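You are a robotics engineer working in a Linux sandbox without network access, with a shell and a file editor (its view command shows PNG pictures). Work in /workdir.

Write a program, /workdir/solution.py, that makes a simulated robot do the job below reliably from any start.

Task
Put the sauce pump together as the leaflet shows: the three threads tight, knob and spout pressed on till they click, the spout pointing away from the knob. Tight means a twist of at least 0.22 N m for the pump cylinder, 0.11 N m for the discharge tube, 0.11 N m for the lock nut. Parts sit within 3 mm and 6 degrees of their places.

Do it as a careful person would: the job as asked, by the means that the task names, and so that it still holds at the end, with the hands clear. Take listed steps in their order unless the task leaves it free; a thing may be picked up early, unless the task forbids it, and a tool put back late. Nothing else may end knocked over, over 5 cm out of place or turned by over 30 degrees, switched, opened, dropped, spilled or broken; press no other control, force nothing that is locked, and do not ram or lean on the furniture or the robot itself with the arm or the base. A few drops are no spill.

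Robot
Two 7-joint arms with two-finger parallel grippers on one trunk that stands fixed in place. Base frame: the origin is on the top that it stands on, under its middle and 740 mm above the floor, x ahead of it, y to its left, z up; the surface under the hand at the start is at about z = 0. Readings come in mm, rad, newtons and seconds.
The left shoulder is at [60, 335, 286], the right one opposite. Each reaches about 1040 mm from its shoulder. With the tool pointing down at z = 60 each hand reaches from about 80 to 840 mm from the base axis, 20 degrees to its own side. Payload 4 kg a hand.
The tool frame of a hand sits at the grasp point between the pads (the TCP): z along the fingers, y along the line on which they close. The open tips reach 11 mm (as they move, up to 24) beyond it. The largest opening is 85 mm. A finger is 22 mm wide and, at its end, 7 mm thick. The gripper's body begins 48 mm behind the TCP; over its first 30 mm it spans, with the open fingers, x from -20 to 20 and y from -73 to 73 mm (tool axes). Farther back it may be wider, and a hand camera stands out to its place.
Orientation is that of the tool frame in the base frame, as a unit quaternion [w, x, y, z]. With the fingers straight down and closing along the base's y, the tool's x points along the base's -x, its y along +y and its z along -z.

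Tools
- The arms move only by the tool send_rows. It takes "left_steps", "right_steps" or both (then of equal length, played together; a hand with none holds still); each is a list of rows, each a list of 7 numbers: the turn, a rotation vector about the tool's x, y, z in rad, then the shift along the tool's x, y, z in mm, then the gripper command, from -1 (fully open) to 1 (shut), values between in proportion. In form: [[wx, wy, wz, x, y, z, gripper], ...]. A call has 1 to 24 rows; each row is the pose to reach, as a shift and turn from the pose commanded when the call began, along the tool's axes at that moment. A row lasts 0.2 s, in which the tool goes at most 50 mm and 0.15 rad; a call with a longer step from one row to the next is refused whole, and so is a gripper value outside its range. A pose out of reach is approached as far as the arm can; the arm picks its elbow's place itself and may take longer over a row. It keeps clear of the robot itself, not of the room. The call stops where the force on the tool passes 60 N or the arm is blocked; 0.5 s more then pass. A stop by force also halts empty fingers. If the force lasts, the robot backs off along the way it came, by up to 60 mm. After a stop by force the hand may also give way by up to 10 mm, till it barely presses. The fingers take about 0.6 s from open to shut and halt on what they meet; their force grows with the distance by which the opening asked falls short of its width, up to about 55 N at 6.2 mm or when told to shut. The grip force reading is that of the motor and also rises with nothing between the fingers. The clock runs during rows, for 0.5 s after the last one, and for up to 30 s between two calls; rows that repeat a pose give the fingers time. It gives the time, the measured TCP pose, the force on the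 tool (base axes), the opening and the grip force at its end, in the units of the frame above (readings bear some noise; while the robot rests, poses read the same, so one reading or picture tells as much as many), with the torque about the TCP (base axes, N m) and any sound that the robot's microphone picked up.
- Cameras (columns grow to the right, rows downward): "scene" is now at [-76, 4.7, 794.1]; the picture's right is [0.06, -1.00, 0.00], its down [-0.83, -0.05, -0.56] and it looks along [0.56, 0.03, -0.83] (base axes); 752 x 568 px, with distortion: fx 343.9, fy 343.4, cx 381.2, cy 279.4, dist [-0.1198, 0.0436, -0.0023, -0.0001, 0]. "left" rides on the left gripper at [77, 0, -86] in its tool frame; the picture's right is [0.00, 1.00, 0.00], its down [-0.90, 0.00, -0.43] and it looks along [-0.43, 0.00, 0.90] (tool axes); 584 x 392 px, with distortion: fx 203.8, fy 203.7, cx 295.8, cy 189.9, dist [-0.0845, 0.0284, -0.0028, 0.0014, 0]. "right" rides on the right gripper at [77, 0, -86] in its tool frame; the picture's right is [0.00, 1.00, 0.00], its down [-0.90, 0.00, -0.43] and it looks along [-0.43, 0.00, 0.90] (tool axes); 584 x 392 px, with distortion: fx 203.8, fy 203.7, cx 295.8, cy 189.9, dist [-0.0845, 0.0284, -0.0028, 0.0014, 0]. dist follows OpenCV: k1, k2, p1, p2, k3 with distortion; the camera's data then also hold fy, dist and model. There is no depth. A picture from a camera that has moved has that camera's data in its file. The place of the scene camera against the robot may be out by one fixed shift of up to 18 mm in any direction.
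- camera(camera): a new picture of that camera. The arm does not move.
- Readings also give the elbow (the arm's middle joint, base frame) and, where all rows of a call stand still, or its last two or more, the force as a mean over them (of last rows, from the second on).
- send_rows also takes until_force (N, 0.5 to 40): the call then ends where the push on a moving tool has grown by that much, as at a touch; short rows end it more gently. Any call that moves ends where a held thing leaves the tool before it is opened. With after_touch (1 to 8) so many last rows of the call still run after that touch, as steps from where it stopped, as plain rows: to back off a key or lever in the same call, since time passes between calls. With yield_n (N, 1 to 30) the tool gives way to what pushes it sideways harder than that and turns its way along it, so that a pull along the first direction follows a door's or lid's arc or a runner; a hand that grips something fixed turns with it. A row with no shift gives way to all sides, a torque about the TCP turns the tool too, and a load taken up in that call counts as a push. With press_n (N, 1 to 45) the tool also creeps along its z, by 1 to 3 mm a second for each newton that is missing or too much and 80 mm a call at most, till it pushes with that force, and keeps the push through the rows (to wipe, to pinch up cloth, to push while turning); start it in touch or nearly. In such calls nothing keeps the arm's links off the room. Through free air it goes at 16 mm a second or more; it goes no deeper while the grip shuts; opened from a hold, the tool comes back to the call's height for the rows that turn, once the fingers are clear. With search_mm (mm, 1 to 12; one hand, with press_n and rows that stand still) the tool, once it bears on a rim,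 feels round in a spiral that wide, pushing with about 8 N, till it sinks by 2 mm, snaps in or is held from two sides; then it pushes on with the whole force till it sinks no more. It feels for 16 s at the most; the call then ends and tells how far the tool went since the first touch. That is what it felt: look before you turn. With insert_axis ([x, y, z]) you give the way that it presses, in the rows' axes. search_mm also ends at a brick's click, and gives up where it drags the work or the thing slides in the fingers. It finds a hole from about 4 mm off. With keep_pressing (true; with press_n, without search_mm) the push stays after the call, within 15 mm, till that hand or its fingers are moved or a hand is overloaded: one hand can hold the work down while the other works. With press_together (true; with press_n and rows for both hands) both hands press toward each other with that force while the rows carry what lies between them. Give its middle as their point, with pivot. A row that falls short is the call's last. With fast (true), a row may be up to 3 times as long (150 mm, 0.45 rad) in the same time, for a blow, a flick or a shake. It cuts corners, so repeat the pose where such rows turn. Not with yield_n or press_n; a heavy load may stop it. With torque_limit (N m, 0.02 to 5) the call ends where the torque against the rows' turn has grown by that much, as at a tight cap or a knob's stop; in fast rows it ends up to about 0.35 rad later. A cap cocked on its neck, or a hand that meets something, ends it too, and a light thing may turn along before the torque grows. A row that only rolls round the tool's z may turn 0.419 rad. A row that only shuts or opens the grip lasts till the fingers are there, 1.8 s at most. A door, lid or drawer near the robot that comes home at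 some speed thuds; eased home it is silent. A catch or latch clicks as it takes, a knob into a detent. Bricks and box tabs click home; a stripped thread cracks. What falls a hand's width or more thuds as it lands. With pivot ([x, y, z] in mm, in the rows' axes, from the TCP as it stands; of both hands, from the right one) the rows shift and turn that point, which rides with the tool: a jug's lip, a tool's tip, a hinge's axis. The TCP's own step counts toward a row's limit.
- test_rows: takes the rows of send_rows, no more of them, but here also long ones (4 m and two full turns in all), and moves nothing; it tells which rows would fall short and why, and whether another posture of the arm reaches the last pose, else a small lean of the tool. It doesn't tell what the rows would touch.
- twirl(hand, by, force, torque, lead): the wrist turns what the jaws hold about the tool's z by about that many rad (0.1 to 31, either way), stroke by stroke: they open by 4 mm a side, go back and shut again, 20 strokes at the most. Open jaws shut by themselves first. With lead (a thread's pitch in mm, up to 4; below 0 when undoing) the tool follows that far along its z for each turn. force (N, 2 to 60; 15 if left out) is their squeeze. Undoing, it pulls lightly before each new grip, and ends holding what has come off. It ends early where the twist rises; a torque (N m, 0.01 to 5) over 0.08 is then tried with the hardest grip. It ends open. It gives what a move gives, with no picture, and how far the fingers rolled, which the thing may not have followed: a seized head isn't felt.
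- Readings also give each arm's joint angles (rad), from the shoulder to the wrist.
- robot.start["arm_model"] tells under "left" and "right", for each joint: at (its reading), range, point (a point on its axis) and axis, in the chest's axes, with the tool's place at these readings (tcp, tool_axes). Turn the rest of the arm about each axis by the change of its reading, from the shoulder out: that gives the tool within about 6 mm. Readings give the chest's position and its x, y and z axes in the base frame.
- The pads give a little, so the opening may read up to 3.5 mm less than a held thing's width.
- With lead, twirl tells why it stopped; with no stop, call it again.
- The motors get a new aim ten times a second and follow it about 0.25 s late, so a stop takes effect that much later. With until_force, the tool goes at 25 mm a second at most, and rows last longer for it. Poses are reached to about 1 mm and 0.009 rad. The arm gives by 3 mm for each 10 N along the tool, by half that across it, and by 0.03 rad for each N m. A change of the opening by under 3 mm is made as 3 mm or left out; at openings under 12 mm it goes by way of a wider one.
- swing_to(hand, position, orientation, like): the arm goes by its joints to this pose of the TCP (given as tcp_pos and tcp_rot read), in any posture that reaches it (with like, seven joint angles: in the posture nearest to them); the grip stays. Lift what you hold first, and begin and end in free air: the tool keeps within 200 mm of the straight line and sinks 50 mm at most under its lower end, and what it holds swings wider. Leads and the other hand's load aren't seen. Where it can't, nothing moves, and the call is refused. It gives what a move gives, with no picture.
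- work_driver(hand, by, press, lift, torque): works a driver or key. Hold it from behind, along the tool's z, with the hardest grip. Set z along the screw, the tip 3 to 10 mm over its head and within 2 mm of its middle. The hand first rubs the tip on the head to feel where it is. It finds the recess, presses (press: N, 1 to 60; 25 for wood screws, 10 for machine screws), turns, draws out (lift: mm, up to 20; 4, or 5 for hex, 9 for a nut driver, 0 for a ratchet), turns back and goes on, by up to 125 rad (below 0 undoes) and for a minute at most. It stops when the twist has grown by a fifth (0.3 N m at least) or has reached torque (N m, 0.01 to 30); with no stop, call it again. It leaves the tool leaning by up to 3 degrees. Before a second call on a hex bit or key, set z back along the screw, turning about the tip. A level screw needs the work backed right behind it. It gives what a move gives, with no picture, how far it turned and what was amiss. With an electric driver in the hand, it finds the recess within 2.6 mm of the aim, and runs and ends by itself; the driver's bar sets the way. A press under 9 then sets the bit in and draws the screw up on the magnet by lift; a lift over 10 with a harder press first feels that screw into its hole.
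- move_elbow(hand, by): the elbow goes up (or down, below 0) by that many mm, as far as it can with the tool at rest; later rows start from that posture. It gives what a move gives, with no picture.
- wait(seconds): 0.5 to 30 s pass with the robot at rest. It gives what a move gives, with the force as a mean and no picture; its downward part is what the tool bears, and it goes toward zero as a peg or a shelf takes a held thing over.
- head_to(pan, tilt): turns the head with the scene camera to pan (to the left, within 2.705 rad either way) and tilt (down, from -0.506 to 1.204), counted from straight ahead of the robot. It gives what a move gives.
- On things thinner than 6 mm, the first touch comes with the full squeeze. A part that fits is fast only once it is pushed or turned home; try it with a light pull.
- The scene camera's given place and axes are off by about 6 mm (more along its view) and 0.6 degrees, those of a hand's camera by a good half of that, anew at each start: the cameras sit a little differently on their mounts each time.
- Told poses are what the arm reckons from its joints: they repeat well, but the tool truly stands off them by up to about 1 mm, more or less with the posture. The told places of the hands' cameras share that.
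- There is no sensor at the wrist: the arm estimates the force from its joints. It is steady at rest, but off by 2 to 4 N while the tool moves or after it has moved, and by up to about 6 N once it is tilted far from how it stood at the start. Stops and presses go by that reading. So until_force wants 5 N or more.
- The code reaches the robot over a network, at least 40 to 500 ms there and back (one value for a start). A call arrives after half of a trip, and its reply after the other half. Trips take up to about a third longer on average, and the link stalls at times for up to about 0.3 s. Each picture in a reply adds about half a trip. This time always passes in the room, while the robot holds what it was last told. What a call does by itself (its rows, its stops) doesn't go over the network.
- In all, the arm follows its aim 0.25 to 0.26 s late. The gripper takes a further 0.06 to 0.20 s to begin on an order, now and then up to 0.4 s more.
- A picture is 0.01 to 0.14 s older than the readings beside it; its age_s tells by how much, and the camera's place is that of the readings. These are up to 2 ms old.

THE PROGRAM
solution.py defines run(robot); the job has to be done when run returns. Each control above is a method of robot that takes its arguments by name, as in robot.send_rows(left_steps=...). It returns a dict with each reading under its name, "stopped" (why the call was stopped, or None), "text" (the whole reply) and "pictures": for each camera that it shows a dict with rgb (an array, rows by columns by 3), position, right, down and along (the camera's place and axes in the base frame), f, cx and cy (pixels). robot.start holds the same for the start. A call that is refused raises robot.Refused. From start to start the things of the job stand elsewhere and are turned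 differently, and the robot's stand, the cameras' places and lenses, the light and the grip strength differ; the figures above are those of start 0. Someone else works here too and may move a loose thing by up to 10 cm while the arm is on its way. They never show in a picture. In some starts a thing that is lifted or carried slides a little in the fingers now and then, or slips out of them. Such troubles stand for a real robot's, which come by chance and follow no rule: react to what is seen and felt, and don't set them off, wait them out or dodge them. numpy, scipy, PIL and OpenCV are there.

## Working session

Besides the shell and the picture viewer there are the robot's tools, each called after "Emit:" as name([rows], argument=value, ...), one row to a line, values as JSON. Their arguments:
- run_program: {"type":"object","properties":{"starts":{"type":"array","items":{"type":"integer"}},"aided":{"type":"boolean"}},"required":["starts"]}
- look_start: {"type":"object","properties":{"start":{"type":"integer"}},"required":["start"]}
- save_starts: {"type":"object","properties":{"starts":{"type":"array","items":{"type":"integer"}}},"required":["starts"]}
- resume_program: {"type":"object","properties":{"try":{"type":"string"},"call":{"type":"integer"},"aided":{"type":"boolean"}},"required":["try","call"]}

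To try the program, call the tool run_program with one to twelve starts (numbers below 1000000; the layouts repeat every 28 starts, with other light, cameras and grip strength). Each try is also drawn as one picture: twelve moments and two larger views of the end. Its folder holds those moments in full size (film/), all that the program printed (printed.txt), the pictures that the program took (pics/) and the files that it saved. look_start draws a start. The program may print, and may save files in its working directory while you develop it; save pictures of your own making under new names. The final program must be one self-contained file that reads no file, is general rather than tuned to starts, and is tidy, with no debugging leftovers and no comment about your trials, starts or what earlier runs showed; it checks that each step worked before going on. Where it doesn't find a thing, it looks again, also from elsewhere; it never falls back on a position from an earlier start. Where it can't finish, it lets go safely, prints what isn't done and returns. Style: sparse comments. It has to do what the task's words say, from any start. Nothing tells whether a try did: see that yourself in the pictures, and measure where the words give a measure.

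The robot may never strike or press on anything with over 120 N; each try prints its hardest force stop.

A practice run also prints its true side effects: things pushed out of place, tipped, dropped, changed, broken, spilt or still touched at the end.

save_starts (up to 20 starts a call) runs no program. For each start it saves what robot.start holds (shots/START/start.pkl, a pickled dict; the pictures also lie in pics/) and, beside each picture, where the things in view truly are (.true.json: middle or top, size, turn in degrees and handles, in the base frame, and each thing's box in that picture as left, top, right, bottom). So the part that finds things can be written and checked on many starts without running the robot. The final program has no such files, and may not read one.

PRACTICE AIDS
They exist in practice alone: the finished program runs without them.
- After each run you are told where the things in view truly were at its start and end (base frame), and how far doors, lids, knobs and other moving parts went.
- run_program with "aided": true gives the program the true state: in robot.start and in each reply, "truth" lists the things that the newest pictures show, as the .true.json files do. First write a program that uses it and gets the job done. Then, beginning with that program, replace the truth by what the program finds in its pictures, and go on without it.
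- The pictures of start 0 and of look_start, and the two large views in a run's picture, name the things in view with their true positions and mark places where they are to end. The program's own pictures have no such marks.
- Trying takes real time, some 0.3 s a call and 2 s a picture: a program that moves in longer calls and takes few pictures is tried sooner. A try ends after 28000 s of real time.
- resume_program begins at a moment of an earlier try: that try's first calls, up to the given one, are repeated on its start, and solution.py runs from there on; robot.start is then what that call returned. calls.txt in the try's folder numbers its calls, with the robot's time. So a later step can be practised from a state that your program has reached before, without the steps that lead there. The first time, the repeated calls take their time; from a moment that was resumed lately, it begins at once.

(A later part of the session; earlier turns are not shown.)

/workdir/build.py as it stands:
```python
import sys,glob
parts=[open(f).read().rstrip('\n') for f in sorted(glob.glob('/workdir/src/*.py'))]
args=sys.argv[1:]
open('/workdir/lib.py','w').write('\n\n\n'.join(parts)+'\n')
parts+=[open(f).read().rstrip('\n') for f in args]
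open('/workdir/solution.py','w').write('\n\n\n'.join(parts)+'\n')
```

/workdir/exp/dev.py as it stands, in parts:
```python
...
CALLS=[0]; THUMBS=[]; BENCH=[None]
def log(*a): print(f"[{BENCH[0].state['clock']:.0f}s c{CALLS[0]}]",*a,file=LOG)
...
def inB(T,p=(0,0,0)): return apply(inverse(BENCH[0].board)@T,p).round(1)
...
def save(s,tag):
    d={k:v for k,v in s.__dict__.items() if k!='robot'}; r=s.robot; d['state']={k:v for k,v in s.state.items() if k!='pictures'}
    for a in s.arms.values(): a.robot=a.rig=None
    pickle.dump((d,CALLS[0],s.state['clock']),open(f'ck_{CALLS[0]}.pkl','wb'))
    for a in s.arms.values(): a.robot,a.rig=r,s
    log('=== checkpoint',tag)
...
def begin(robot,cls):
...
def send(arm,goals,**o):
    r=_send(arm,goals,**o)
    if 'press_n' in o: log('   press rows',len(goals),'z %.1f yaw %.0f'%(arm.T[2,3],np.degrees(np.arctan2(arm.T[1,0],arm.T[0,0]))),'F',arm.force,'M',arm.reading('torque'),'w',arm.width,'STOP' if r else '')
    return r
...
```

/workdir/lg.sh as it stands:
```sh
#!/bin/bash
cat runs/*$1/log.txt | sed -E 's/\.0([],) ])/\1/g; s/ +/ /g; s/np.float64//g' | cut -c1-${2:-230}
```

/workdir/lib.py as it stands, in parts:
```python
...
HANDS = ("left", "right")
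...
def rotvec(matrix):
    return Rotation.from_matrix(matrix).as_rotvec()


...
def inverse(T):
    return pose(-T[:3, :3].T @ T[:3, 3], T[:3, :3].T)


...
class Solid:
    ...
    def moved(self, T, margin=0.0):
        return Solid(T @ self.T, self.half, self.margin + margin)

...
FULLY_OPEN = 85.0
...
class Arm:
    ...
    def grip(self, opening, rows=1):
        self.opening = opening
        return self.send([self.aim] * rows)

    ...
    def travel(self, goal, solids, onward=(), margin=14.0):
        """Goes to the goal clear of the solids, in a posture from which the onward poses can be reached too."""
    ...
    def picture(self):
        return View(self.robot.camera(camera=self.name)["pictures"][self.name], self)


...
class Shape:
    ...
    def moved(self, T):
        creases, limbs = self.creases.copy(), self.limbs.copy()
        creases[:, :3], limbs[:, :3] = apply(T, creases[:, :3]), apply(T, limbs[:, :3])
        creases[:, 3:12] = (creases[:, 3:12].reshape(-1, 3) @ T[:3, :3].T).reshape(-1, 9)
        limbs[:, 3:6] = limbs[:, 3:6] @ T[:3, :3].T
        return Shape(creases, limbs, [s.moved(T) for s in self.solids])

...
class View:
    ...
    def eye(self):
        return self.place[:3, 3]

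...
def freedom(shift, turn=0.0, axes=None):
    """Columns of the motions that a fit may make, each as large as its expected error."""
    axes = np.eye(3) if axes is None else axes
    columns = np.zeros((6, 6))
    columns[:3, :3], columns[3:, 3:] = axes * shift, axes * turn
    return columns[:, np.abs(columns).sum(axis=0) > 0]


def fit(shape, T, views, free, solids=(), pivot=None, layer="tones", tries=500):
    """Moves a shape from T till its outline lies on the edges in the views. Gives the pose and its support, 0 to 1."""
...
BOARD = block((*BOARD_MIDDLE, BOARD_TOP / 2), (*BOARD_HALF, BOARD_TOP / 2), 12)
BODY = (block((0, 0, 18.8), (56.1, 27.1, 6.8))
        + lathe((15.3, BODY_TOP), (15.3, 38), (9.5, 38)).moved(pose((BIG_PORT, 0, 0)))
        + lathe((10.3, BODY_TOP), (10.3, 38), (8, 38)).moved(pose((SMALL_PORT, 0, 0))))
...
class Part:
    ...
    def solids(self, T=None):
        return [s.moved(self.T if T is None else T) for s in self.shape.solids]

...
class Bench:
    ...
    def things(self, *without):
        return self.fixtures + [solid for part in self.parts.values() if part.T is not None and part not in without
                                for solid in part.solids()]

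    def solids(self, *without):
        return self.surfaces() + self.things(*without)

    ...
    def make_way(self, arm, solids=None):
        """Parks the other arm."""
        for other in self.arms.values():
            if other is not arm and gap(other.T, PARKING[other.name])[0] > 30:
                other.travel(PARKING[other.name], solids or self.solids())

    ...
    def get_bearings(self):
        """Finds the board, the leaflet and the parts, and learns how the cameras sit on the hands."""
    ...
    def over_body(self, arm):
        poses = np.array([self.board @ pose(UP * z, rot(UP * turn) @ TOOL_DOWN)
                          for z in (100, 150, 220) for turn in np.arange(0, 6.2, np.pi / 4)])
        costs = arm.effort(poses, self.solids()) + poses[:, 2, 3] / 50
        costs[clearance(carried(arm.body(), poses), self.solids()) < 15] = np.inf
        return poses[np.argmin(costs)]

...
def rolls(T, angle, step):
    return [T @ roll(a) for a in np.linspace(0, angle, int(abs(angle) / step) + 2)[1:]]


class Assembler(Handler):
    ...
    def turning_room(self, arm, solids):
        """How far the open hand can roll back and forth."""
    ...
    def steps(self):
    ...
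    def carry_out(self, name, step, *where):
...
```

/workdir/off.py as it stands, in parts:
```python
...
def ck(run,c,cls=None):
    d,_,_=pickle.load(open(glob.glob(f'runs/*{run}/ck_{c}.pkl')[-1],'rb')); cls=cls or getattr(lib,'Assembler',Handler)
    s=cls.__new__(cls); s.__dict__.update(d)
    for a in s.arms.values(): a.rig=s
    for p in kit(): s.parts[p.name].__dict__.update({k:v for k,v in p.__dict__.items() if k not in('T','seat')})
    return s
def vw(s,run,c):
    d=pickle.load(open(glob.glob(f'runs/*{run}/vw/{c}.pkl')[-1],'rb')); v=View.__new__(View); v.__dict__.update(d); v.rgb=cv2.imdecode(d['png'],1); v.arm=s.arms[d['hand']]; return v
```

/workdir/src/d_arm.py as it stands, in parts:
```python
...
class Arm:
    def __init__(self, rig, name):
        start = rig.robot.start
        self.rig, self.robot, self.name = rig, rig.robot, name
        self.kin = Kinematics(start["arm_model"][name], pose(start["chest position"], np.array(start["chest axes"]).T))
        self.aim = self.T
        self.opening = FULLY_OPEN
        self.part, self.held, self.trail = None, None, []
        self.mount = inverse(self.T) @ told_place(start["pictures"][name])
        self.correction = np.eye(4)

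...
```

View /workdir/runs/038_start8/film.png

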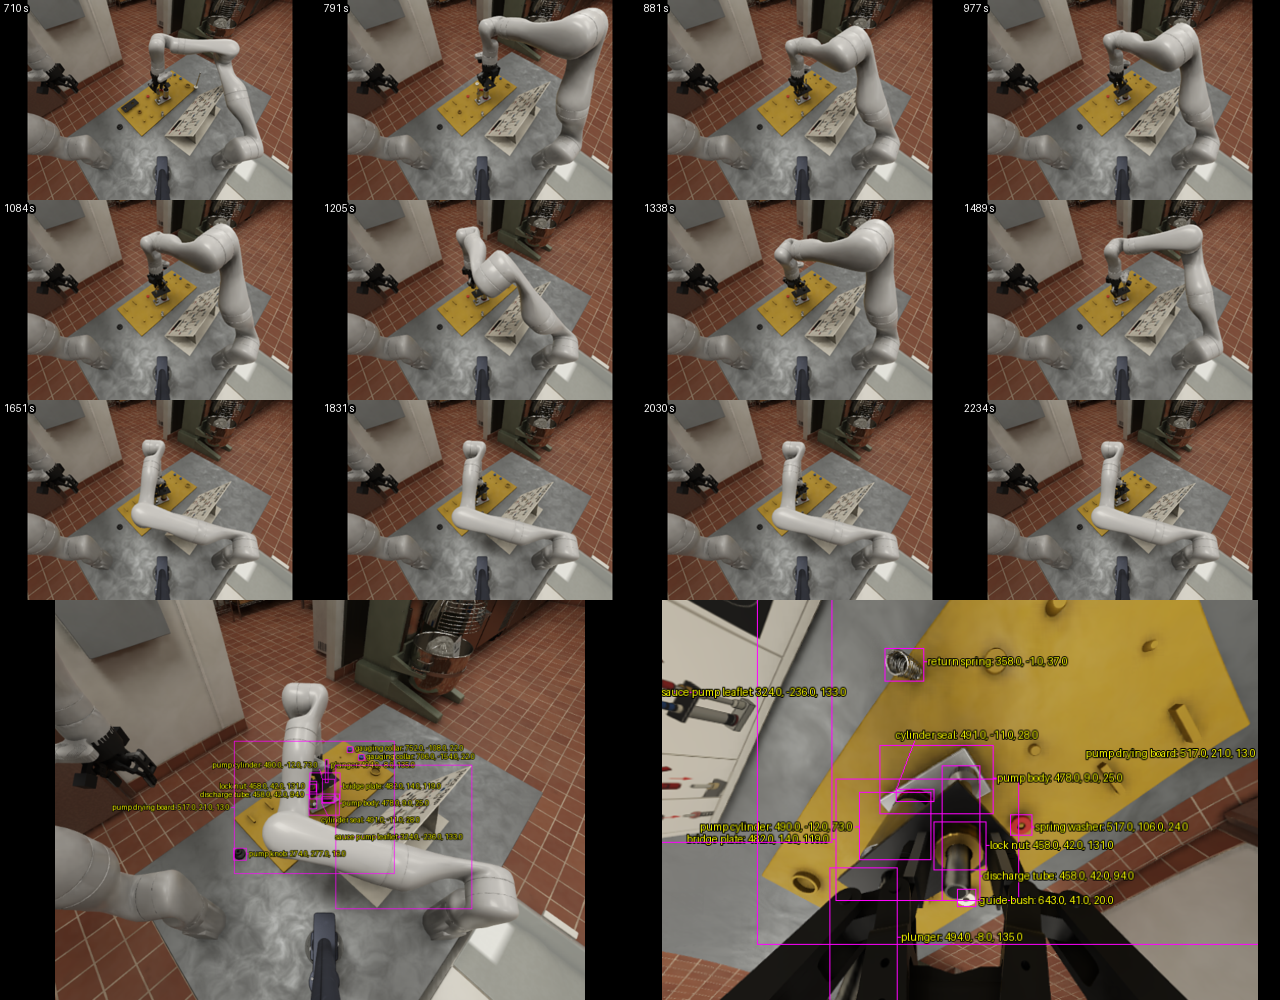

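```bash
cd /workdir && ./lg.sh 038_start8 200 | sed -n 34,42p | cut -c1-170; sed -n '530,545p' runs/038_start8/calls.txt | cut -c1-260; cat off.py; cat src/b_kin.py
```

```text
[1062s c510] held lock nut 0.63 d [-0.19 0.04 0.12] [ 0.1 -1.2 0. ] end [-1.55 0.8 26.57] th 11
[1062s c510] pump 0.4s 0.59 [-1.3 -9.3 -0. ] -11.2 [12, 13]
[1072s c515] down: end [ 39.2 1.2 128.4] F [-1.5 0.9 2.6] STOP [('lock nut', [36.4, -17, 135.8], -21, 0, [130, 142])]
[1077s c518] fast False [ 0.4 -0.2 5.6 -1.7]
[1087s c525] down: end [ 36.4 0.7 158.6] F [ 0.5 -0.3 2.6] STOP [('lock nut', [33.6, -17, 165.8], -22, 6, [158, 174])]
[1092s c528] fast False [ 1.2 0. 4.7 -0.27]
[1097s c532] down: end [ 38.7 -1.7 158.6] F [ 0. -0.5 1.8] STOP [('lock nut', [35, -19.8, 165.8], -23, 7, [158, 174])]
[1102s c535] fast False [ 0.7 -0.3 4. 0.5]
[1103s c536] ! insert the lock nut would not go into its place
530 1094.5 s send_rows
531 1096.7 s send_rows
532 1097.2 s camera
533 1098.5 s send_rows
534 1100.2 s send_rows
535 1101.9 s send_rows
536 1103.4 s send_rows
537 1109.5 s send_rows
538 1112.2 s send_rows
539 1112.6 s camera
540 1114.5 s send_rows
541 1117.1 s send_rows
542 1118.6 s send_rows
543 1120.3 s send_rows
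544 1122.1 s send_rows
545 1126.0 s send_rows
"""offline access to checkpoints and saved views"""
import lib,sys,pickle,glob
from dv import *
sys.modules['solmod']=lib
np.set_printoptions(suppress=True,precision=2,linewidth=200)
def ck(run,c,cls=None):
    d,_,_=pickle.load(open(glob.glob(f'runs/*{run}/ck_{c}.pkl')[-1],'rb')); cls=cls or getattr(lib,'Assembler',Handler)
    s=cls.__new__(cls); s.__dict__.update(d)
    for a in s.arms.values(): a.rig=s
    for p in kit(): s.parts[p.name].__dict__.update({k:v for k,v in p.__dict__.items() if k not in('T','seat')})
    return s
def vw(s,run,c):
    d=pickle.load(open(glob.glob(f'runs/*{run}/vw/{c}.pkl')[-1],'rb')); v=View.__new__(View); v.__dict__.update(d); v.rgb=cv2.imdecode(d['png'],1); v.arm=s.arms[d['hand']]; return v
class Kinematics:
    """Forward and inverse kinematics of one arm, for many poses at once."""

    def __init__(self, model, chest):
        self.at = np.array(model["at"])
        self.low, self.high = np.array(model["range"]).T
        self.points = apply(chest, model["point"])
        self.axes = unit(np.array(model["axis"]) @ chest[:3, :3].T)
        tool = np.array(model["tool_axes"]).T
        self.tool = chest @ pose(model["tcp"], axes_from(tool[:, 2], tool[:, 0]))
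        self.skew = np.array([np.cross(np.eye(3), a) for a in self.axes])

    def forward(self, q):
        """Tool poses, joint points and joint axes."""
        n = len(q)
        R, t = np.tile(np.eye(3), (n, 1, 1)), np.zeros((n, 3))
        points, axes = np.empty((n, 7, 3)), np.empty((n, 7, 3))
        for j in range(7):
            points[:, j], axes[:, j] = R @ self.points[j] + t, R @ self.axes[j]
            a, K = (q[:, j] - self.at[j])[:, None, None], self.skew[j]
            R = R @ (np.eye(3) + np.sin(a) * K + (1 - np.cos(a)) * (K @ K))
            t = points[:, j] - R @ self.points[j]
        T = np.tile(np.eye(4), (n, 1, 1))
        T[:, :3, :3], T[:, :3, 3] = R @ self.tool[:3, :3], R @ self.tool[:3, 3] + t
        return T, points, axes

    def margin(self, q):
        return np.minimum(q - self.low, self.high - q).min(axis=-1)

    def solve(self, goals, seeds, rounds=25, settle=0.0):
        """Joint angles near the seeds; with settle the elbow also drifts up and joints off their ends."""
        q = np.array(np.broadcast_to(seeds, (len(goals), 7)))
        for k in range(rounds + 1):
            T, points, axes = self.forward(q)
            miss = np.hstack([(goals[:, :3, 3] - T[:, :3, 3]) / 300,
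                              rotvec(goals[:, :3, :3] @ T[:, :3, :3].transpose(0, 2, 1))])
            if k == rounds:
                break
            J = np.concatenate([np.cross(axes, T[:, None, :3, 3] - points) / 300, axes], 2).transpose(0, 2, 1)
            pinv = J.transpose(0, 2, 1) @ np.linalg.inv(J @ J.transpose(0, 2, 1) + 1e-3 * np.eye(6))
            step = (pinv @ miss[..., None])[..., 0]
            if settle and k < rounds - 4:
                wish = np.clip(self.low + 0.6 - q, 0, 1) - np.clip(q - self.high + 0.6, 0, 1)
                wish[:, :3] += np.cross(axes[:, :3], points[:, None, 3] - points[:, :3])[..., 2] / 600
                wish[:, 2] -= 0.1 * q[:, 2]
                step += settle * (wish - (pinv @ (J @ wish[..., None]))[..., 0])
            step /= np.maximum(1, np.abs(step).max(axis=1, keepdims=True) / 0.5)
            q = np.clip(q + step, self.low, self.high)
        return q, np.linalg.norm(miss, axis=1) < 0.005

    def seeds(self, goals, flip=False):
        """Elbow-up postures with the wrist turned for each goal."""
        wrist = goals[:, :3, 3] - goals[:, :3, 2] * norm(self.tool[:3, 3] - self.points[5])
        upper, fore = norm(self.points[3] - self.points[1]), norm(self.points[5] - self.points[3])
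        way = wrist - self.points[1]
        far = np.clip(np.linalg.norm(way, axis=1), 200, upper + fore - 3)
        q = np.zeros((len(goals), 7))
        q[:, 0] = np.arctan2(way[:, 1], way[:, 0]) * np.sign(self.axes[0, 2])
        q[:, 1] = np.arccos(np.clip(unit(way)[:, 2], -1, 1)) - np.arccos((upper**2 + far**2 - fore**2) / (2 * upper * far))
        q[:, 3] = np.pi - np.arccos((upper**2 + fore**2 - far**2) / (2 * upper * fore))
        z = goals[:, :3, 2]

        def turn(a, b, about):
            return np.arctan2((np.cross(a, b) * about).sum(1), (a * b).sum(1))

        T, _, axes = self.forward(q)
        q[:, 4] = turn(axes[:, 5], unit(np.cross(T[:, :3, 2], z)) * (-1 if flip else 1), axes[:, 4])
        T, _, axes = self.forward(q)
        q[:, 5] = turn(T[:, :3, 2], z, axes[:, 5])
        T, _, axes = self.forward(q)
        q[:, 6] = turn(T[:, :3, 0], goals[:, :3, 0], axes[:, 6])
        return np.clip(q, self.low, self.high)

    def postures(self, goals):
        """For each of the two wrist branches: joint angles, and whether they reach the goals."""
        return [self.solve(goals, self.seeds(goals, flip), 22, 0.5) for flip in (False, True)]
```

```bash
cd /workdir && cat > exp/x2.py <<'E'
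def run(robot):
    s,fresh=begin(robot,Assembler); P=s.parts
    try:
        s.get_bearings(); save(s,'bearings')
        for arm in s.arms.values():
            s.make_way(arm)
            arm.travel(s.over_body(arm),s.solids())
            back,forth=s.turning_room(arm,s.solids()); T0=arm.aim
            log(arm.name,'room',back,forth,inB(T0),arm.q)
            total=min(back+forth-0.3,5.5); a0=-min(back-0.1,total/2+max(0,total/2-forth+0.2))
            cur=0
            for a in np.linspace(a0,a0+total,8):
                arm.send(rolls(arm.aim,a-cur,0.4)); cur=a
                v=arm.picture(); log('circle',arm.name,CALLS[0],inB(arm.T),arm.q)
            arm.grip(20.0); arm.picture(); log('narrow',arm.name,CALLS[0],arm.width); arm.grip(FULLY_OPEN)
        save(s,'circle')
        for name,*step in s.steps()[:2]:
            s.carry_out(name,*step)
    except Exception: log(traceback.format_exc()); print(traceback.format_exc()[-300:])
E
python3 build.py exp/dev.py exp/x2.py
```

```text
(no output)
```

Emit:
run_program(starts=[8,1,10])

```text
start 8: the program ran to its end; ended at 151 s after 49 calls; force stops 0; side effects: none; picture: runs/039_start8/film.png
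truly, at the start (base frame, mm): large valve ball middle [386.0, 27.0, 20.0], turned 72.0 degrees; cylinder seal middle [651.0, -28.0, 23.0], turned 135.0 degrees; plunger middle [610.0, -267.0, 96.0], turned 67.0 degrees; bridge plate middle [435.0, 230.0, 24.0], turned 135.0 degrees; guide bush middle [642.0, 41.0, 20.0], turned -141.0 degrees; gauging collar middle [752.0, -108.0, 22.0], turned 135.0 degrees; gauging collar middle [706.0, -154.0, 22.0], turned 135.0 degrees; return spring middle [358.0, -1.0, 37.0], turned 37.0 degrees; spring washer middle [516.0, 106.0, 24.0], turned 135.0 degrees; pump cylinder middle [772.0, -51.0, 33.0], turned -140.0 degrees; discharge tube middle [487.0, -130.0, 23.0], turned -84.0 degrees; lock nut middle [385.0, 156.0, 18.0], turned -30.0 degrees; pump knob middle [274.0, 277.0, 16.0], turned -16.0 degrees; pump spout middle [553.0, 14.0, 21.0], turned 164.0 degrees; sauce pump leaflet middle [318.0, -220.0, 133.0], turned 140.0 degrees; pump body middle [484.0, -10.0, 25.0], turned 135.0 degrees
truly, at the end (base frame, mm): large valve ball middle [386.0, 27.0, 20.0], turned 72.0 degrees; small valve ball middle [681.0, -65.0, 19.0], turned 141.0 degrees; cylinder seal middle [651.0, -28.0, 23.0], turned 135.0 degrees; plunger middle [610.0, -267.0, 96.0], turned 67.0 degrees; bridge plate middle [435.0, 230.0, 24.0], turned 135.0 degrees; guide bush middle [642.0, 41.0, 20.0], turned -141.0 degrees; gauging collar middle [752.0, -108.0, 22.0], turned 135.0 degrees; gauging collar middle [706.0, -154.0, 22.0], turned 135.0 degrees; return spring middle [358.0, -1.0, 37.0], turned 37.0 degrees; spring washer middle [516.0, 106.0, 24.0], turned 135.0 degrees; pump cylinder middle [772.0, -51.0, 33.0], turned -140.0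 degrees; discharge tube middle [487.0, -130.0, 23.0], turned -84.0 degrees; lock nut middle [385.0, 156.0, 18.0], turned -30.0 degrees; pump knob middle [274.0, 277.0, 16.0], turned -16.0 degrees; pump spout middle [553.0, 14.0, 21.0], turned 164.0 degrees; pump body middle [484.0, -10.0, 25.0], turned 135.0 degrees
s()); T0=arm.aim
               ~~~~~~~~~~~~~~^^^^^^^^^^^^^^^^
  File "solution.py", line 1705, in turning_room
    spheres, room = hand_spheres(min(FULLY_OPEN, arm.gripped + 9)), []
                                                 ^^^^^^^^^^^
AttributeError: 'Arm' object has no attribute 'gripped'

start 1: the program ran to its end; ended at 132 s after 48 calls; force stops 0; side effects: none; picture: runs/039_start1/film.png
truly, at the start (base frame, mm): large valve ball middle [807.0, -57.0, 8.0], turned 0.0 degrees; small valve ball middle [480.0, 141.0, 19.0], turned 83.0 degrees; cylinder seal middle [651.0, -28.0, 23.0], turned 135.0 degrees; plunger middle [481.0, -112.0, 96.0], turned 40.0 degrees; bridge plate middle [435.0, 230.0, 24.0], turned 135.0 degrees; guide bush middle [726.0, -27.0, 20.0], turned -178.0 degrees; gauging collar middle [752.0, -108.0, 22.0], turned 135.0 degrees; gauging collar middle [706.0, -154.0, 22.0], turned 135.0 degrees; return spring middle [599.0, 177.0, 8.0], turned -32.0 degrees; spring washer middle [516.0, 106.0, 24.0], turned 135.0 degrees; pump cylinder middle [608.0, -253.0, 33.0], turned 12.0 degrees; discharge tube middle [243.0, 118.0, 23.0], turned -159.0 degrees; lock nut middle [416.0, 162.0, 18.0], turned -143.0 degrees; pump knob middle [401.0, -30.0, 28.0], turned -44.0 degrees; pump spout middle [360.0, 39.0, 21.0], turned 179.0 degrees; sauce pump leaflet middle [239.0, -150.0, 133.0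], turned 136.0 degrees
truly, at the end (base frame, mm): cylinder seal middle [651.0, -28.0, 23.0], turned 135.0 degrees; plunger middle [481.0, -112.0, 96.0], turned 40.0 degrees; bridge plate middle [435.0, 230.0, 24.0], turned 135.0 degrees; guide bush middle [726.0, -27.0, 20.0], turned -178.0 degrees; gauging collar middle [752.0, -108.0, 22.0], turned 135.0 degrees; gauging collar middle [706.0, -154.0, 22.0], turned 135.0 degrees; return spring middle [599.0, 177.0, 8.0], turned -32.0 degrees; spring washer middle [516.0, 106.0, 24.0], turned 135.0 degrees; pump cylinder middle [608.0, -253.0, 33.0], turned 12.0 degrees; discharge tube middle [243.0, 118.0, 23.0], turned -159.0 degrees; lock nut middle [416.0, 162.0, 18.0], turned -143.0 degrees; pump knob middle [401.0, -30.0, 28.0], turned -44.0 degrees; pump spout middle [360.0, 39.0, 21.0], turned 179.0 degrees; pump body middle [484.0, -10.0, 25.0], turned 135.0 degrees; pump drying board middle [516.0, 21.0, 13.0], turned 135.0 degrees; sauce pump leaflet middle [239.0, -150.0, 133.0], turned 136.0 degrees
s()); T0=arm.aim
               ~~~~~~~~~~~~~~^^^^^^^^^^^^^^^^
  File "solution.py", line 1705, in turning_room
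    spheres, room = hand_spheres(min(FULLY_OPEN, arm.gripped + 9)), []
                                                 ^^^^^^^^^^^
AttributeError: 'Arm' object has no attribute 'gripped'

start 10: the program ran to its end; ended at 136 s after 50 calls; force stops 0; side effects: none; picture: runs/039_start10/film.png
truly, at the start (base frame, mm): large valve ball middle [545.0, 152.0, 20.0], turned 157.0 degrees; small valve ball middle [554.0, -7.0, 19.0], turned 134.0 degrees; cylinder seal middle [651.0, -28.0, 23.0], turned 135.0 degrees; plunger middle [542.0, 37.0, 96.0], turned -38.0 degrees; bridge plate middle [435.0, 230.0, 24.0], turned 135.0 degrees; guide bush middle [606.0, 90.0, 20.0], turned -107.0 degrees; gauging collar middle [752.0, -108.0, 22.0], turned 135.0 degrees; gauging collar middle [706.0, -154.0, 22.0], turned 135.0 degrees; return spring middle [819.0, -39.0, 8.0], turned -46.0 degrees; spring washer middle [516.0, 106.0, 24.0], turned 135.0 degrees; pump cylinder middle [353.0, 35.0, 33.0], turned 128.0 degrees; discharge tube middle [487.0, -117.0, 25.0], turned -174.0 degrees; lock nut middle [694.0, 16.0, 18.0], turned 10.0 degrees; pump knob middle [188.0, 50.0, 16.0], turned 72.0 degrees; pump spout middle [363.0, 162.0, 21.0], turned 171.0 degrees; sauce pump leaflet middle [371.0, -262.0, 133.0], turned 138.0 degrees
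truly, at the end (base frame, mm): large valve ball middle [545.0, 152.0, 20.0], turned 157.0 degrees; small valve ball middle [554.0, -7.0, 19.0], turned 134.0 degrees; cylinder seal middle [651.0, -28.0, 23.0], turned 135.0 degrees; plunger middle [542.0, 37.0, 96.0], turned -38.0 degrees; bridge plate middle [435.0, 230.0, 24.0], turned 135.0 degrees; guide bush middle [606.0, 90.0, 20.0], turned -107.0 degrees; gauging collar middle [752.0, -108.0, 22.0], turned 135.0 degrees; gauging collar middle [706.0, -154.0, 22.0], turned 135.0 degrees; return spring middle [819.0, -39.0, 8.0], turned -46.0 degrees; spring washer middle [516.0, 106.0, 24.0], turned 135.0 degrees; pump cylinder middle [353.0, 35.0, 33.0], turned 128.0 degrees; discharge tube middle [487.0, -117.0, 25.0], turned -174.0 degrees; lock nut middle [694.0, 16.0, 18.0], turned 10.0 degrees; pump knob middle [188.0, 50.0, 16.0], turned 72.0 degrees; pump spout middle [363.0, 162.0, 21.0], turned 171.0 degrees; pump body middle [484.0, -11.0, 25.0], turned 135.0 degrees
s()); T0=arm.aim
               ~~~~~~~~~~~~~~^^^^^^^^^^^^^^^^
  File "solution.py", line 1705, in turning_room
    spheres, room = hand_spheres(min(FULLY_OPEN, arm.gripped + 9)), []
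                                                 ^^^^^^^^^^^
AttributeError: 'Arm' object has no attribute 'gripped'
```

```bash
cd /workdir && sed -i 's/self.part, self.held, self.trail = None, None, \[\]/self.part, self.held, self.gripped, self.trail = None, None, FULLY_OPEN, []/' src/d_arm.py && python3 build.py exp/dev.py exp/x2.py; python3 -m pyflakes solution.py 2>&1 | head
```

```text
python3.13: No module named pyflakes
```

Emit:
run_program(starts=[8,1,10])

```text
start 8: the program ran to its end; ended at 311 s after 140 calls; force stops 0; side effects: none; picture: runs/040_start8/film.png
truly, at the start (base frame, mm): large valve ball middle [386.0, 27.0, 20.0], turned 72.0 degrees; cylinder seal middle [651.0, -28.0, 23.0], turned 135.0 degrees; plunger middle [610.0, -267.0, 96.0], turned 67.0 degrees; bridge plate middle [435.0, 230.0, 24.0], turned 135.0 degrees; guide bush middle [642.0, 41.0, 20.0], turned -141.0 degrees; gauging collar middle [752.0, -108.0, 22.0], turned 135.0 degrees; gauging collar middle [706.0, -154.0, 22.0], turned 135.0 degrees; return spring middle [358.0, -1.0, 37.0], turned 37.0 degrees; spring washer middle [516.0, 106.0, 24.0], turned 135.0 degrees; pump cylinder middle [772.0, -51.0, 33.0], turned -140.0 degrees; discharge tube middle [487.0, -130.0, 23.0], turned -84.0 degrees; lock nut middle [385.0, 156.0, 18.0], turned -30.0 degrees; pump knob middle [274.0, 277.0, 16.0], turned -16.0 degrees; pump spout middle [553.0, 14.0, 21.0], turned 164.0 degrees; sauce pump leaflet middle [318.0, -220.0, 133.0], turned 140.0 degrees; pump body middle [484.0, -10.0, 25.0], turned 135.0 degrees
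truly, at the end (base frame, mm): large valve ball middle [502.0, -27.0, 34.0], turned -18.0 degrees; small valve ball middle [457.0, 17.0, 33.0], turned 112.0 degrees; cylinder seal middle [651.0, -28.0, 23.0], turned 135.0 degrees; plunger middle [610.0, -267.0, 96.0], turned 67.0 degrees; bridge plate middle [435.0, 230.0, 24.0], turned 135.0 degrees; guide bush middle [642.0, 41.0, 20.0], turned -141.0 degrees; gauging collar middle [752.0, -108.0, 22.0], turned 135.0 degrees; gauging collar middle [706.0, -154.0, 22.0], turned 135.0 degrees; return spring middle [358.0, -1.0, 37.0], turned 37.0 degrees; spring washer middle [516.0, 106.0, 24.0], turned 135.0 degrees; pump cylinder middle [772.0, -51.0, 33.0], turned -140.0 degrees; discharge tube middle [487.0, -130.0, 23.0], turned -84.0 degrees; lock nut middle [385.0, 156.0, 18.0], turned -30.0 degrees; pump knob middle [274.0, 277.0, 16.0], turned -16.0 degrees; pump spout middle [553.0, 14.0, 21.0], turned 164.0 degrees; pump body middle [484.0, -10.0, 25.0], turned 135.0 degrees

start 1: the program ran to its end; ended at 334 s after 157 calls; force stops 0; side effects: none; picture: runs/040_start1/film.png
truly, at the start (base frame, mm): large valve ball middle [807.0, -57.0, 8.0], turned 0.0 degrees; small valve ball middle [480.0, 141.0, 19.0], turned 83.0 degrees; cylinder seal middle [651.0, -28.0, 23.0], turned 135.0 degrees; plunger middle [481.0, -112.0, 96.0], turned 40.0 degrees; bridge plate middle [435.0, 230.0, 24.0], turned 135.0 degrees; guide bush middle [726.0, -27.0, 20.0], turned -178.0 degrees; gauging collar middle [752.0, -108.0, 22.0], turned 135.0 degrees; gauging collar middle [706.0, -154.0, 22.0], turned 135.0 degrees; return spring middle [599.0, 177.0, 8.0], turned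 -32.0 degrees; spring washer middle [516.0, 106.0, 24.0], turned 135.0 degrees; pump cylinder middle [608.0, -253.0, 33.0], turned 12.0 degrees; discharge tube middle [243.0, 118.0, 23.0], turned -159.0 degrees; lock nut middle [416.0, 162.0, 18.0], turned -143.0 degrees; pump knob middle [401.0, -30.0, 28.0], turned -44.0 degrees; pump spout middle [360.0, 39.0, 21.0], turned 179.0 degrees; sauce pump leaflet middle [239.0, -150.0, 133.0], turned 136.0 degrees
truly, at the end (base frame, mm): large valve ball middle [807.0, -57.0, 8.0], turned 0.0 degrees; small valve ball middle [480.0, 141.0, 19.0], turned 83.0 degrees; cylinder seal middle [651.0, -28.0, 23.0], turned 135.0 degrees; plunger middle [481.0, -112.0, 96.0], turned 40.0 degrees; bridge plate middle [435.0, 230.0, 24.0], turned 135.0 degrees; guide bush middle [726.0, -27.0, 20.0], turned -178.0 degrees; gauging collar middle [752.0, -108.0, 22.0], turned 135.0 degrees; gauging collar middle [706.0, -154.0, 22.0], turned 135.0 degrees; return spring middle [599.0, 177.0, 8.0], turned -32.0 degrees; spring washer middle [516.0, 106.0, 24.0], turned 135.0 degrees; pump cylinder middle [608.0, -253.0, 33.0], turned 12.0 degrees; discharge tube middle [243.0, 118.0, 23.0], turned -159.0 degrees; lock nut middle [416.0, 162.0, 18.0], turned -143.0 degrees; pump knob middle [401.0, -30.0, 28.0], turned -44.0 degrees; pump spout middle [360.0, 39.0, 21.0], turned 179.0 degrees; pump body middle [484.0, -10.0, 25.0], turned 135.0 degrees
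no hand can take the white ball
no hand can take the white ball
no hand can take the white ball
no hand can take the white ball
no hand can take the white ball
run
    s.carry_out(name,*step)
    ~~~~~~~~~~~^^^^^^^^^^^^
  File "solution.py", line 1856, in g
    try: r=f(s,*a,**k)
           ~^^^^^^^^^^
  File "solution.py", line 1814, in carry_out
    raise Trouble(f"the {name} could not be mounted")
<run_path>.Trouble: the white ball could not be mounted

start 10: the program ran to its end; ended at 418 s after 212 calls; force stops 0; side effects: none; picture: runs/040_start10/film.png
truly, at the start (base frame, mm): large valve ball middle [545.0, 152.0, 20.0], turned 157.0 degrees; small valve ball middle [554.0, -7.0, 19.0], turned 134.0 degrees; cylinder seal middle [651.0, -28.0, 23.0], turned 135.0 degrees; plunger middle [542.0, 37.0, 96.0], turned -38.0 degrees; bridge plate middle [435.0, 230.0, 24.0], turned 135.0 degrees; guide bush middle [606.0, 90.0, 20.0], turned -107.0 degrees; gauging collar middle [752.0, -108.0, 22.0], turned 135.0 degrees; gauging collar middle [706.0, -154.0, 22.0], turned 135.0 degrees; return spring middle [819.0, -39.0, 8.0], turned -46.0 degrees; spring washer middle [516.0, 106.0, 24.0], turned 135.0 degrees; pump cylinder middle [353.0, 35.0, 33.0], turned 128.0 degrees; discharge tube middle [487.0, -117.0, 25.0], turned -174.0 degrees; lock nut middle [694.0, 16.0, 18.0], turned 10.0 degrees; pump knob middle [188.0, 50.0, 16.0], turned 72.0 degrees; pump spout middle [363.0, 162.0, 21.0], turned 171.0 degrees; sauce pump leaflet middle [371.0, -262.0, 133.0], turned 138.0 degrees
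truly, at the end (base frame, mm): large valve ball middle [501.0, -27.0, 34.0], turned 179.0 degrees; small valve ball middle [327.0, 119.0, 19.0], turned -179.0 degrees; cylinder seal middle [651.0, -28.0, 23.0], turned 135.0 degrees; plunger middle [542.0, 37.0, 96.0], turned -38.0 degrees; bridge plate middle [435.0, 230.0, 24.0], turned 135.0 degrees; guide bush middle [606.0, 90.0, 20.0], turned -107.0 degrees; gauging collar middle [752.0, -108.0, 22.0], turned 135.0 degrees; gauging collar middle [706.0, -154.0, 22.0], turned 135.0 degrees; return spring middle [819.0, -39.0, 8.0], turned -46.0 degrees; spring washer middle [516.0, 106.0, 24.0], turned 135.0 degrees; pump cylinder middle [353.0, 38.0, 33.0], turned 79.0 degrees; discharge tube middle [487.0, -115.0, 25.0], turned 113.0 degrees; lock nut middle [694.0, 16.0, 18.0], turned 10.0 degrees; pump knob middle [188.0, 50.0, 16.0], turned 72.0 degrees; pump spout middle [363.0, 162.0, 21.0], turned 171.0 degrees; pump body middle [484.0, -11.0, 25.0], turned 135.0 degrees
the right arm found no way to [559.  -9.  85.]
the right arm found no way to [559. -10.  85.]
the right arm found no way to [553.  -8.  86.]
the right arm found no way to [553.  -8.  85.]
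the blue ball slipped from the fingers
 run
    s.carry_out(name,*step)
    ~~~~~~~~~~~^^^^^^^^^^^^
  File "solution.py", line 1856, in g
    try: r=f(s,*a,**k)
           ~^^^^^^^^^^
  File "solution.py", line 1814, in carry_out
    raise Trouble(f"the {name} could not be mounted")
<run_path>.Trouble: the blue ball could not be mounted
```

```bash
cd /workdir && for s in 8 1 10; do ./lg.sh 040_start$s 170 | grep -E "room|narrow|held|circle left|bearings " | awk 'NR<4||!/circle/' | head -12; done; ./lg.sh 040_start8 170 | grep circle; cat dv.py | head -30
```

```text
[149s c48] bearings 18.1s [484.75 -9.61 0.16] [array([-0.88, -2.38, 0.59]), array([ 3.75, -8.03, 1.49])]
[152s c49] left room 1.6 4.9 [ 0. 0. 100.] [ 0.74 0.76 0.12 1.44 -0.09 0.96 -1.38]
[154s c51] circle left 51 [ 0.5 0.6 99. ] [ 1.26 1.04 1.21 1.47 -0.99 1.31 -2.26]
[173s c67] narrow left 67 19.6
[201s c74] right room 4.800000000000001 1.8 [ 0. 0. 100.] [ 0.84 0.75 0.34 1.49 -0.28 0.95 -1.21]
[224s c92] narrow right 92 19.6
[257s c109] held white ball 0.56 d [-0.31 0.68 -0.29] [0. 0. 0.] end [-0.48 0.73 29.53] th 2
[298s c132] held blue ball 0.54 d [-0.36 0.93 0.14] [0. 0. 0.] end [-0.05 0.93 29.21] th 7
[130s c47] bearings 19.0s [484.24 -10.51 -0.15] [array([1.49, 0.13, 5.98]), array([ 2.12, 4.54, -0.46])]
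[132s c48] left room 0.6000000000000001 1.7000000000000002 [ 0. 0. 100.] [ 0.36 0.83 -0.57 1.43 0.49 1.02 1.32]
[133s c50] circle left 50 [ 1.4 0.5 100. ] [ 0.57 0.76 -0.18 1.44 0.16 0.95 1.06]
[141s c66] narrow left 66 19.6
[166s c73] right room 5 0.6000000000000001 [ 0. 0. 100.] [ 0.54 0.74 -0.19 1.48 0.16 0.93 -1.55]
[183s c91] narrow right 91 20.0
[129s c48] bearings 18.7s [483.79 -10.21 -0.01] [array([ 0.68, 2.31, -4.48]), array([ 1.74, -0.71, -2.67])]
[131s c49] left room 0.30000000000000004 0.5 [ 0. 0. 100.] [ 0.78 0.76 0.19 1.44 -0.15 0.96 -2.13]
[132s c51] circle left 51 [ 0.3 -0.4 99.8] [ 0.81 0.76 0.24 1.44 -0.2 0.97 -2.29]
[140s c67] narrow left 67 20.5
[151s c70] right room 0.30000000000000004 0.9 [ 0. -0. 100.] [ 0.84 0.74 0.34 1.5 -0.28 0.94 -1.99]
[160s c88] narrow right 88 20.5
[190s c104] held white ball 0.59 d [0.69 0.15 0.54] [0. 0. 0.] end [ 0.7 0.18 30.86] th 2
[349s c182] held blue ball 0.47 d [-0.46 0.17 1.27] [0. 0. 0.] end [-2.77 0.21 29.71] th 13
[382s c199] > send_rows {} stopped in row 14 (left hand): the held thing left the tool; 
[154s c51] circle left 51 [ 0.5 0.6 99. ] [ 1.26 1.04 1.21 1.47 -0.99 1.31 -2.26]
[156s c53] circle left 53 [-0.4 -0.5 99.1] [ 1.03 0.83 0.66 1.45 -0.54 1.05 -1.75]
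[158s c55] circle left 55 [ 0.1 -0.3 100. ] [ 0.71 0.76 0.07 1.43 -0.06 0.96 -1.34]
[161s c57] circle left 57 [ 0.5 -0.1 99.7] [ 0.39 0.82 -0.51 1.42 0.44 1.01 -0.93]
[163s c59] circle left 59 [ 0.5 -0.5 99.6] [ 0.17 1.03 -1.06 1.41 0.91 1.24 -0.45]
[166s c61] circle left 61 [ 0.1 0.2 99.4] [ 0.12 1.12 -1.23 1.41 1.05 1.34 0.25]
[168s c63] circle left 63 [ 0.2 0.2 99.6] [ 0.1 1.2 -1.37 1.41 1.17 1.44 0.99]
[171s c65] circle left 65 [-0.1 -0.2 99.7] [ 0.09 1.27 -1.48 1.41 1.26 1.53 1.74]
[205s c76] circle right 76 [-3.1 0.2 98.2] [ 0.13 0.99 -1.02 1.46 0.88 1.19 1.83]
[208s c78] circle right 78 [-1.6 -0.2 98.6] [ 0.38 0.79 -0.46 1.47 0.4 0.97 1.37]
[210s c80] circle right 80 [-2.2 0.5 98.1] [ 0.71 0.73 0.12 1.49 -0.1 0.93 0.98]
[212s c82] circle right 82 [-2.4 0.3 98.6] [ 1.04 0.82 0.71 1.5 -0.58 1.04 0.56]
[214s c84] circle right 84 [-1.1 -0.2 98.8] [ 1.26 1.04 1.24 1.51 -1. 1.32 0.07]
[217s c86] circle right 86 [-1.9 0.5 98.2] [ 1.29 1.13 1.39 1.51 -1.11 1.43 -0.67]
[219s c88] circle right 88 [-2.5 0.6 97.8] [ 1.3 1.22 1.51 1.52 -1.21 1.52 -1.41]
[222s c90] circle right 90 [-2.4 0.5 98.2] [ 1.3 1.28 1.61 1.52 -1.28 1.62 -2.16]
[227s c93] === checkpoint circle
from lib import *
import pickle
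def proj(p,P):
    d=np.asarray(P,float)-p['position']; x=d@p['right']; y=d@p['down']; z=np.maximum(d@p['along'],1e-3)
    x=x/z;y=y/z;k1,k2,p1,p2,k3=p['dist'];r=x*x+y*y;s=1+r*(k1+k2*r)
    return np.stack([p['f']*(x*s+2*p1*x*y+p2*(r+2*x*x))+p['cx'],p['fy']*(y*s+p1*(r+2*y*y)+2*p2*x*y)+p['cy']],-1)
def rect(p,o,a,b,ar,br,sc,grid=20):
    A,B=np.meshgrid(np.arange(ar[0],ar[1],1/sc),np.arange(br[0],br[1],1/sc))
    uv=proj(p,o+A[...,None]*a+B[...,None]*b).astype(np.float32)
    im=cv2.remap(p['rgb'][...,::-1].copy(),uv[...,0],uv[...,1],cv2.INTER_CUBIC)
    if grid:
        ov=im.copy()
        for t in range(-1000,1000,grid):
            if ar[0]<t<ar[1]:
                x=int((t-ar[0])*sc); cv2.line(ov,(x,0),(x,9999),(0,255,0),1); cv2.putText(im,str(t),(x-8,12),0,.35,(0,255,255)); cv2.putText(ov,str(t),(x-8,12),0,.35,(0,255,255))
            if br[0]<t<br[1]:
                y=int((t-br[0])*sc); cv2.line(ov,(0,y),(9999,y),(0,255,0),1); cv2.putText(im,str(t),(0,y+4),0,.35,(0,255,255)); cv2.putText(ov,str(t),(0,y+4),0,.35,(0,255,255))
        im=cv2.addWeighted(im,.75,ov,.25,0)
    return im
def sheet(ims,n,path):
    h=max(i.shape[0] for i in ims); w=max(i.shape[1] for i in ims)
    ims=[cv2.copyMakeBorder(i,0,h-i.shape[0],0,w-i.shape[1],0) for i in ims]
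    while len(ims)%n: ims.append(ims[0]*0)
    cv2.imwrite(path,np.vstack([np.hstack(ims[j:j+n]) for j in range(0,len(ims),n)]))
class FakeArm:
    def __init__(s,name,mount): s.name=name; s.mount=mount; s.correction=np.eye(4); s.width=85
def load(path):
    D=pickle.load(open(path,'rb')); A={h:FakeArm(h,D['mount'][h]) for h in HANDS}; V=[]
    for s in D['shots']:
        A[s['hand']].width=s['width']; v=View(s['p'],A[s['hand']]); v.tag=s.get('tag','survey'); V.append(v)
```

```bash
cd /workdir && cat > t_cal.py <<'E'
from off import *
import os,sys
run=sys.argv[1]; c=[int(f.split('_')[-1][:-4]) for f in glob.glob(f'runs/{run}/ck_*.pkl')]; c.sort()
s=ck(run,c[1]); ids=sorted(int(os.path.basename(f)[:-4]) for f in glob.glob(f'runs/{run}/vw/*.pkl'))
homed=[p for p in s.parts.values() if p.home is not None]
scenery=sum((p.shape.moved(p.home) for p in homed),BOARD+BODY)
others=s.things(s.body,*homed)[len(s.fixtures):]
V={i:vw(s,run,i) for i in ids if i<c[1]}
for v in V.values(): v.error=np.eye(4)
for h in HANDS:
    C=[v for i,v in V.items() if i>c[0] and v.arm.name==h]; narrow=C[-1]; C=C[:-1]
    print(h,'corr',s.arms[h].correction[:3,3],np.degrees(rotvec(s.arms[h].correction[:3,:3])))
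    for v in C:
        T,sup=fit(BODY,s.board,[v],freedom((1.5,1.5,0.01),(0,0,.01)),others)
        d=(inverse(s.board)@T)[:3,3]; dt=v.tool[:3,:3].T@(T[:3,3]-s.board[:3,3])
        T2,_=fit(BODY,s.board,[v],freedom((1.5,1.5,1.5),(0,0,.01)),others)
        print('  yaw %4.0f'%np.degrees(np.arctan2(v.tool[1,0],v.tool[0,0])),'board',d[:2],'tool',dt[:2],'sup %.2f'%sup,'free z',(inverse(s.board)@T2)[:3,3])
E
python3 t_cal.py 040_start8; python3 t_cal.py 040_start1
```

```text
left corr [-0.88 -2.38  0.59] [ 0.08 -0.03 -0.24]
  yaw  131 board [-1.11 -0.24] tool [-1.09  0.32] sup 0.61 free z [-0.98 -0.25  0.26]
  yaw   86 board [-0.99  0.03] tool [-0.67  0.73] sup 0.56 free z [-1.06  0.16 -0.31]
  yaw   41 board [-0.22  0.28] tool [-0.26  0.24] sup 0.57 free z [-0.26  0.41 -0.28]
  yaw   -4 board [ 0.08 -0.14] tool [ 0.03 -0.15] sup 0.52 free z [ 0.26  0.16 -0.82]
  yaw  -49 board [-0.   -0.07] tool [-0.   -0.07] sup 0.46 free z [ 1.47 -0.36 -2.4 ]
  yaw  -94 board [-0.3  -0.72] tool [-0.35 -0.7 ] sup 0.50 free z [-0.26 -0.78 -0.23]
  yaw -139 board [-0.81 -0.6 ] tool [-0.66 -0.76] sup 0.53 free z [-0.84 -0.71 -0.24]
  yaw  176 board [-1.  -0.4] tool [-1.01 -0.35] sup 0.56 free z [-1.08 -0.49 -0.24]
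right corr [ 3.75 -8.03  1.49] [-0.1  -0.51 -0.08]
  yaw  178 board [-0.02  0.46] tool [ 0.3  -0.35] sup 0.55 free z [-0.02  0.45 -0.01]
  yaw  133 board [0.17 0.2 ] tool [ 0.16 -0.2 ] sup 0.62 free z [0.27 0.19 0.2 ]
  yaw   88 board [-0.2   0.15] tool [-0.25  0.04] sup 0.58 free z [-0.34  0.37 -0.45]
  yaw   43 board [0.06 0.4 ] tool [-0.41 -0.05] sup 0.55 free z [0.07 0.37 0.07]
  yaw   -2 board [-0.13  0.63] tool [-0.33  0.55] sup 0.48 free z [ 0.01  0.9  -0.77]
  yaw  -47 board [0.22 1.29] tool [-0.18  1.29] sup 0.47 free z [ 1.85  0.99 -2.51]
  yaw  -92 board [-0.07  1.02] tool [0.79 0.65] sup 0.47 free z [ 0.02  0.88 -0.46]
  yaw -137 board [0.27 0.8 ] tool [0.81 0.24] sup 0.50 free z [ 0.19  0.48 -0.68]
left corr [1.49 0.13 5.98] [-0.25 -0.06  0.2 ]
  yaw -106 board [0.   0.28] tool [0.25 0.14] sup 0.48 free z [ 0.02  0.19 -0.18]
  yaw -123 board [0.36 0.36] tool [0.28 0.42] sup 0.48 free z [ 0.32  0.06 -0.69]
  yaw -139 board [ 0.4  -0.57] tool [-0.54  0.44] sup 0.51 free z [ 0.29 -0.77 -0.45]
  yaw -155 board [0.45 0.09] tool [0.25 0.39] sup 0.49 free z [ 0.23 -0.15 -0.6 ]
  yaw -172 board [-0.2  -0.25] tool [-0.33 -0.01] sup 0.53 free z [-0.2  -0.25 -0.01]
  yaw  172 board [-0.29 -0.02] tool [-0.24 -0.16] sup 0.56 free z [-0.39 -0.12 -0.38]
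  yaw  155 board [-0.43  0.4 ] tool [-0.27 -0.53] sup 0.55 free z [-0.44  0.4  -0.01]
  yaw  139 board [-0.23  0.34] tool [-0.21 -0.35] sup 0.57 free z [-0.23  0.34  0.  ]
right corr [ 2.12  4.54 -0.46] [-0.19  0.19  0.18]
  yaw -124 board [ 0.11 -0.03] tool [-0.05  0.11] sup 0.55 free z [ 0.09 -0.16 -0.33]
  yaw -168 board [0.07 0.12] tool [ 0.14 -0.01] sup 0.58 free z [-0.01  0.04 -0.23]
  yaw  149 board [-0.1  -0.12] tool [-0.13  0.09] sup 0.61 free z [-0.36 -0.16 -0.55]
  yaw  106 board [-0.06 -0.31] tool [0.1 0.3] sup 0.66 free z [-0.21 -0.21 -0.43]
  yaw   62 board [-0.16 -0.16] tool [0.1 0.2] sup 0.57 free z [-0.11 -0.25  0.23]
  yaw   19 board [0.15 1.02] tool [-0.98  0.32] sup 0.55 free z [ 0.19  1.37 -0.65]
  yaw  -24 board [-0.29  0.33] tool [0.15 0.41] sup 0.52 free z [ 0.21  0.68 -1.01]
  yaw  -68 board [0.42 0.48] tool [-0.2  0.6] sup 0.55 free z [ 0.55  0.47 -0.34]
```

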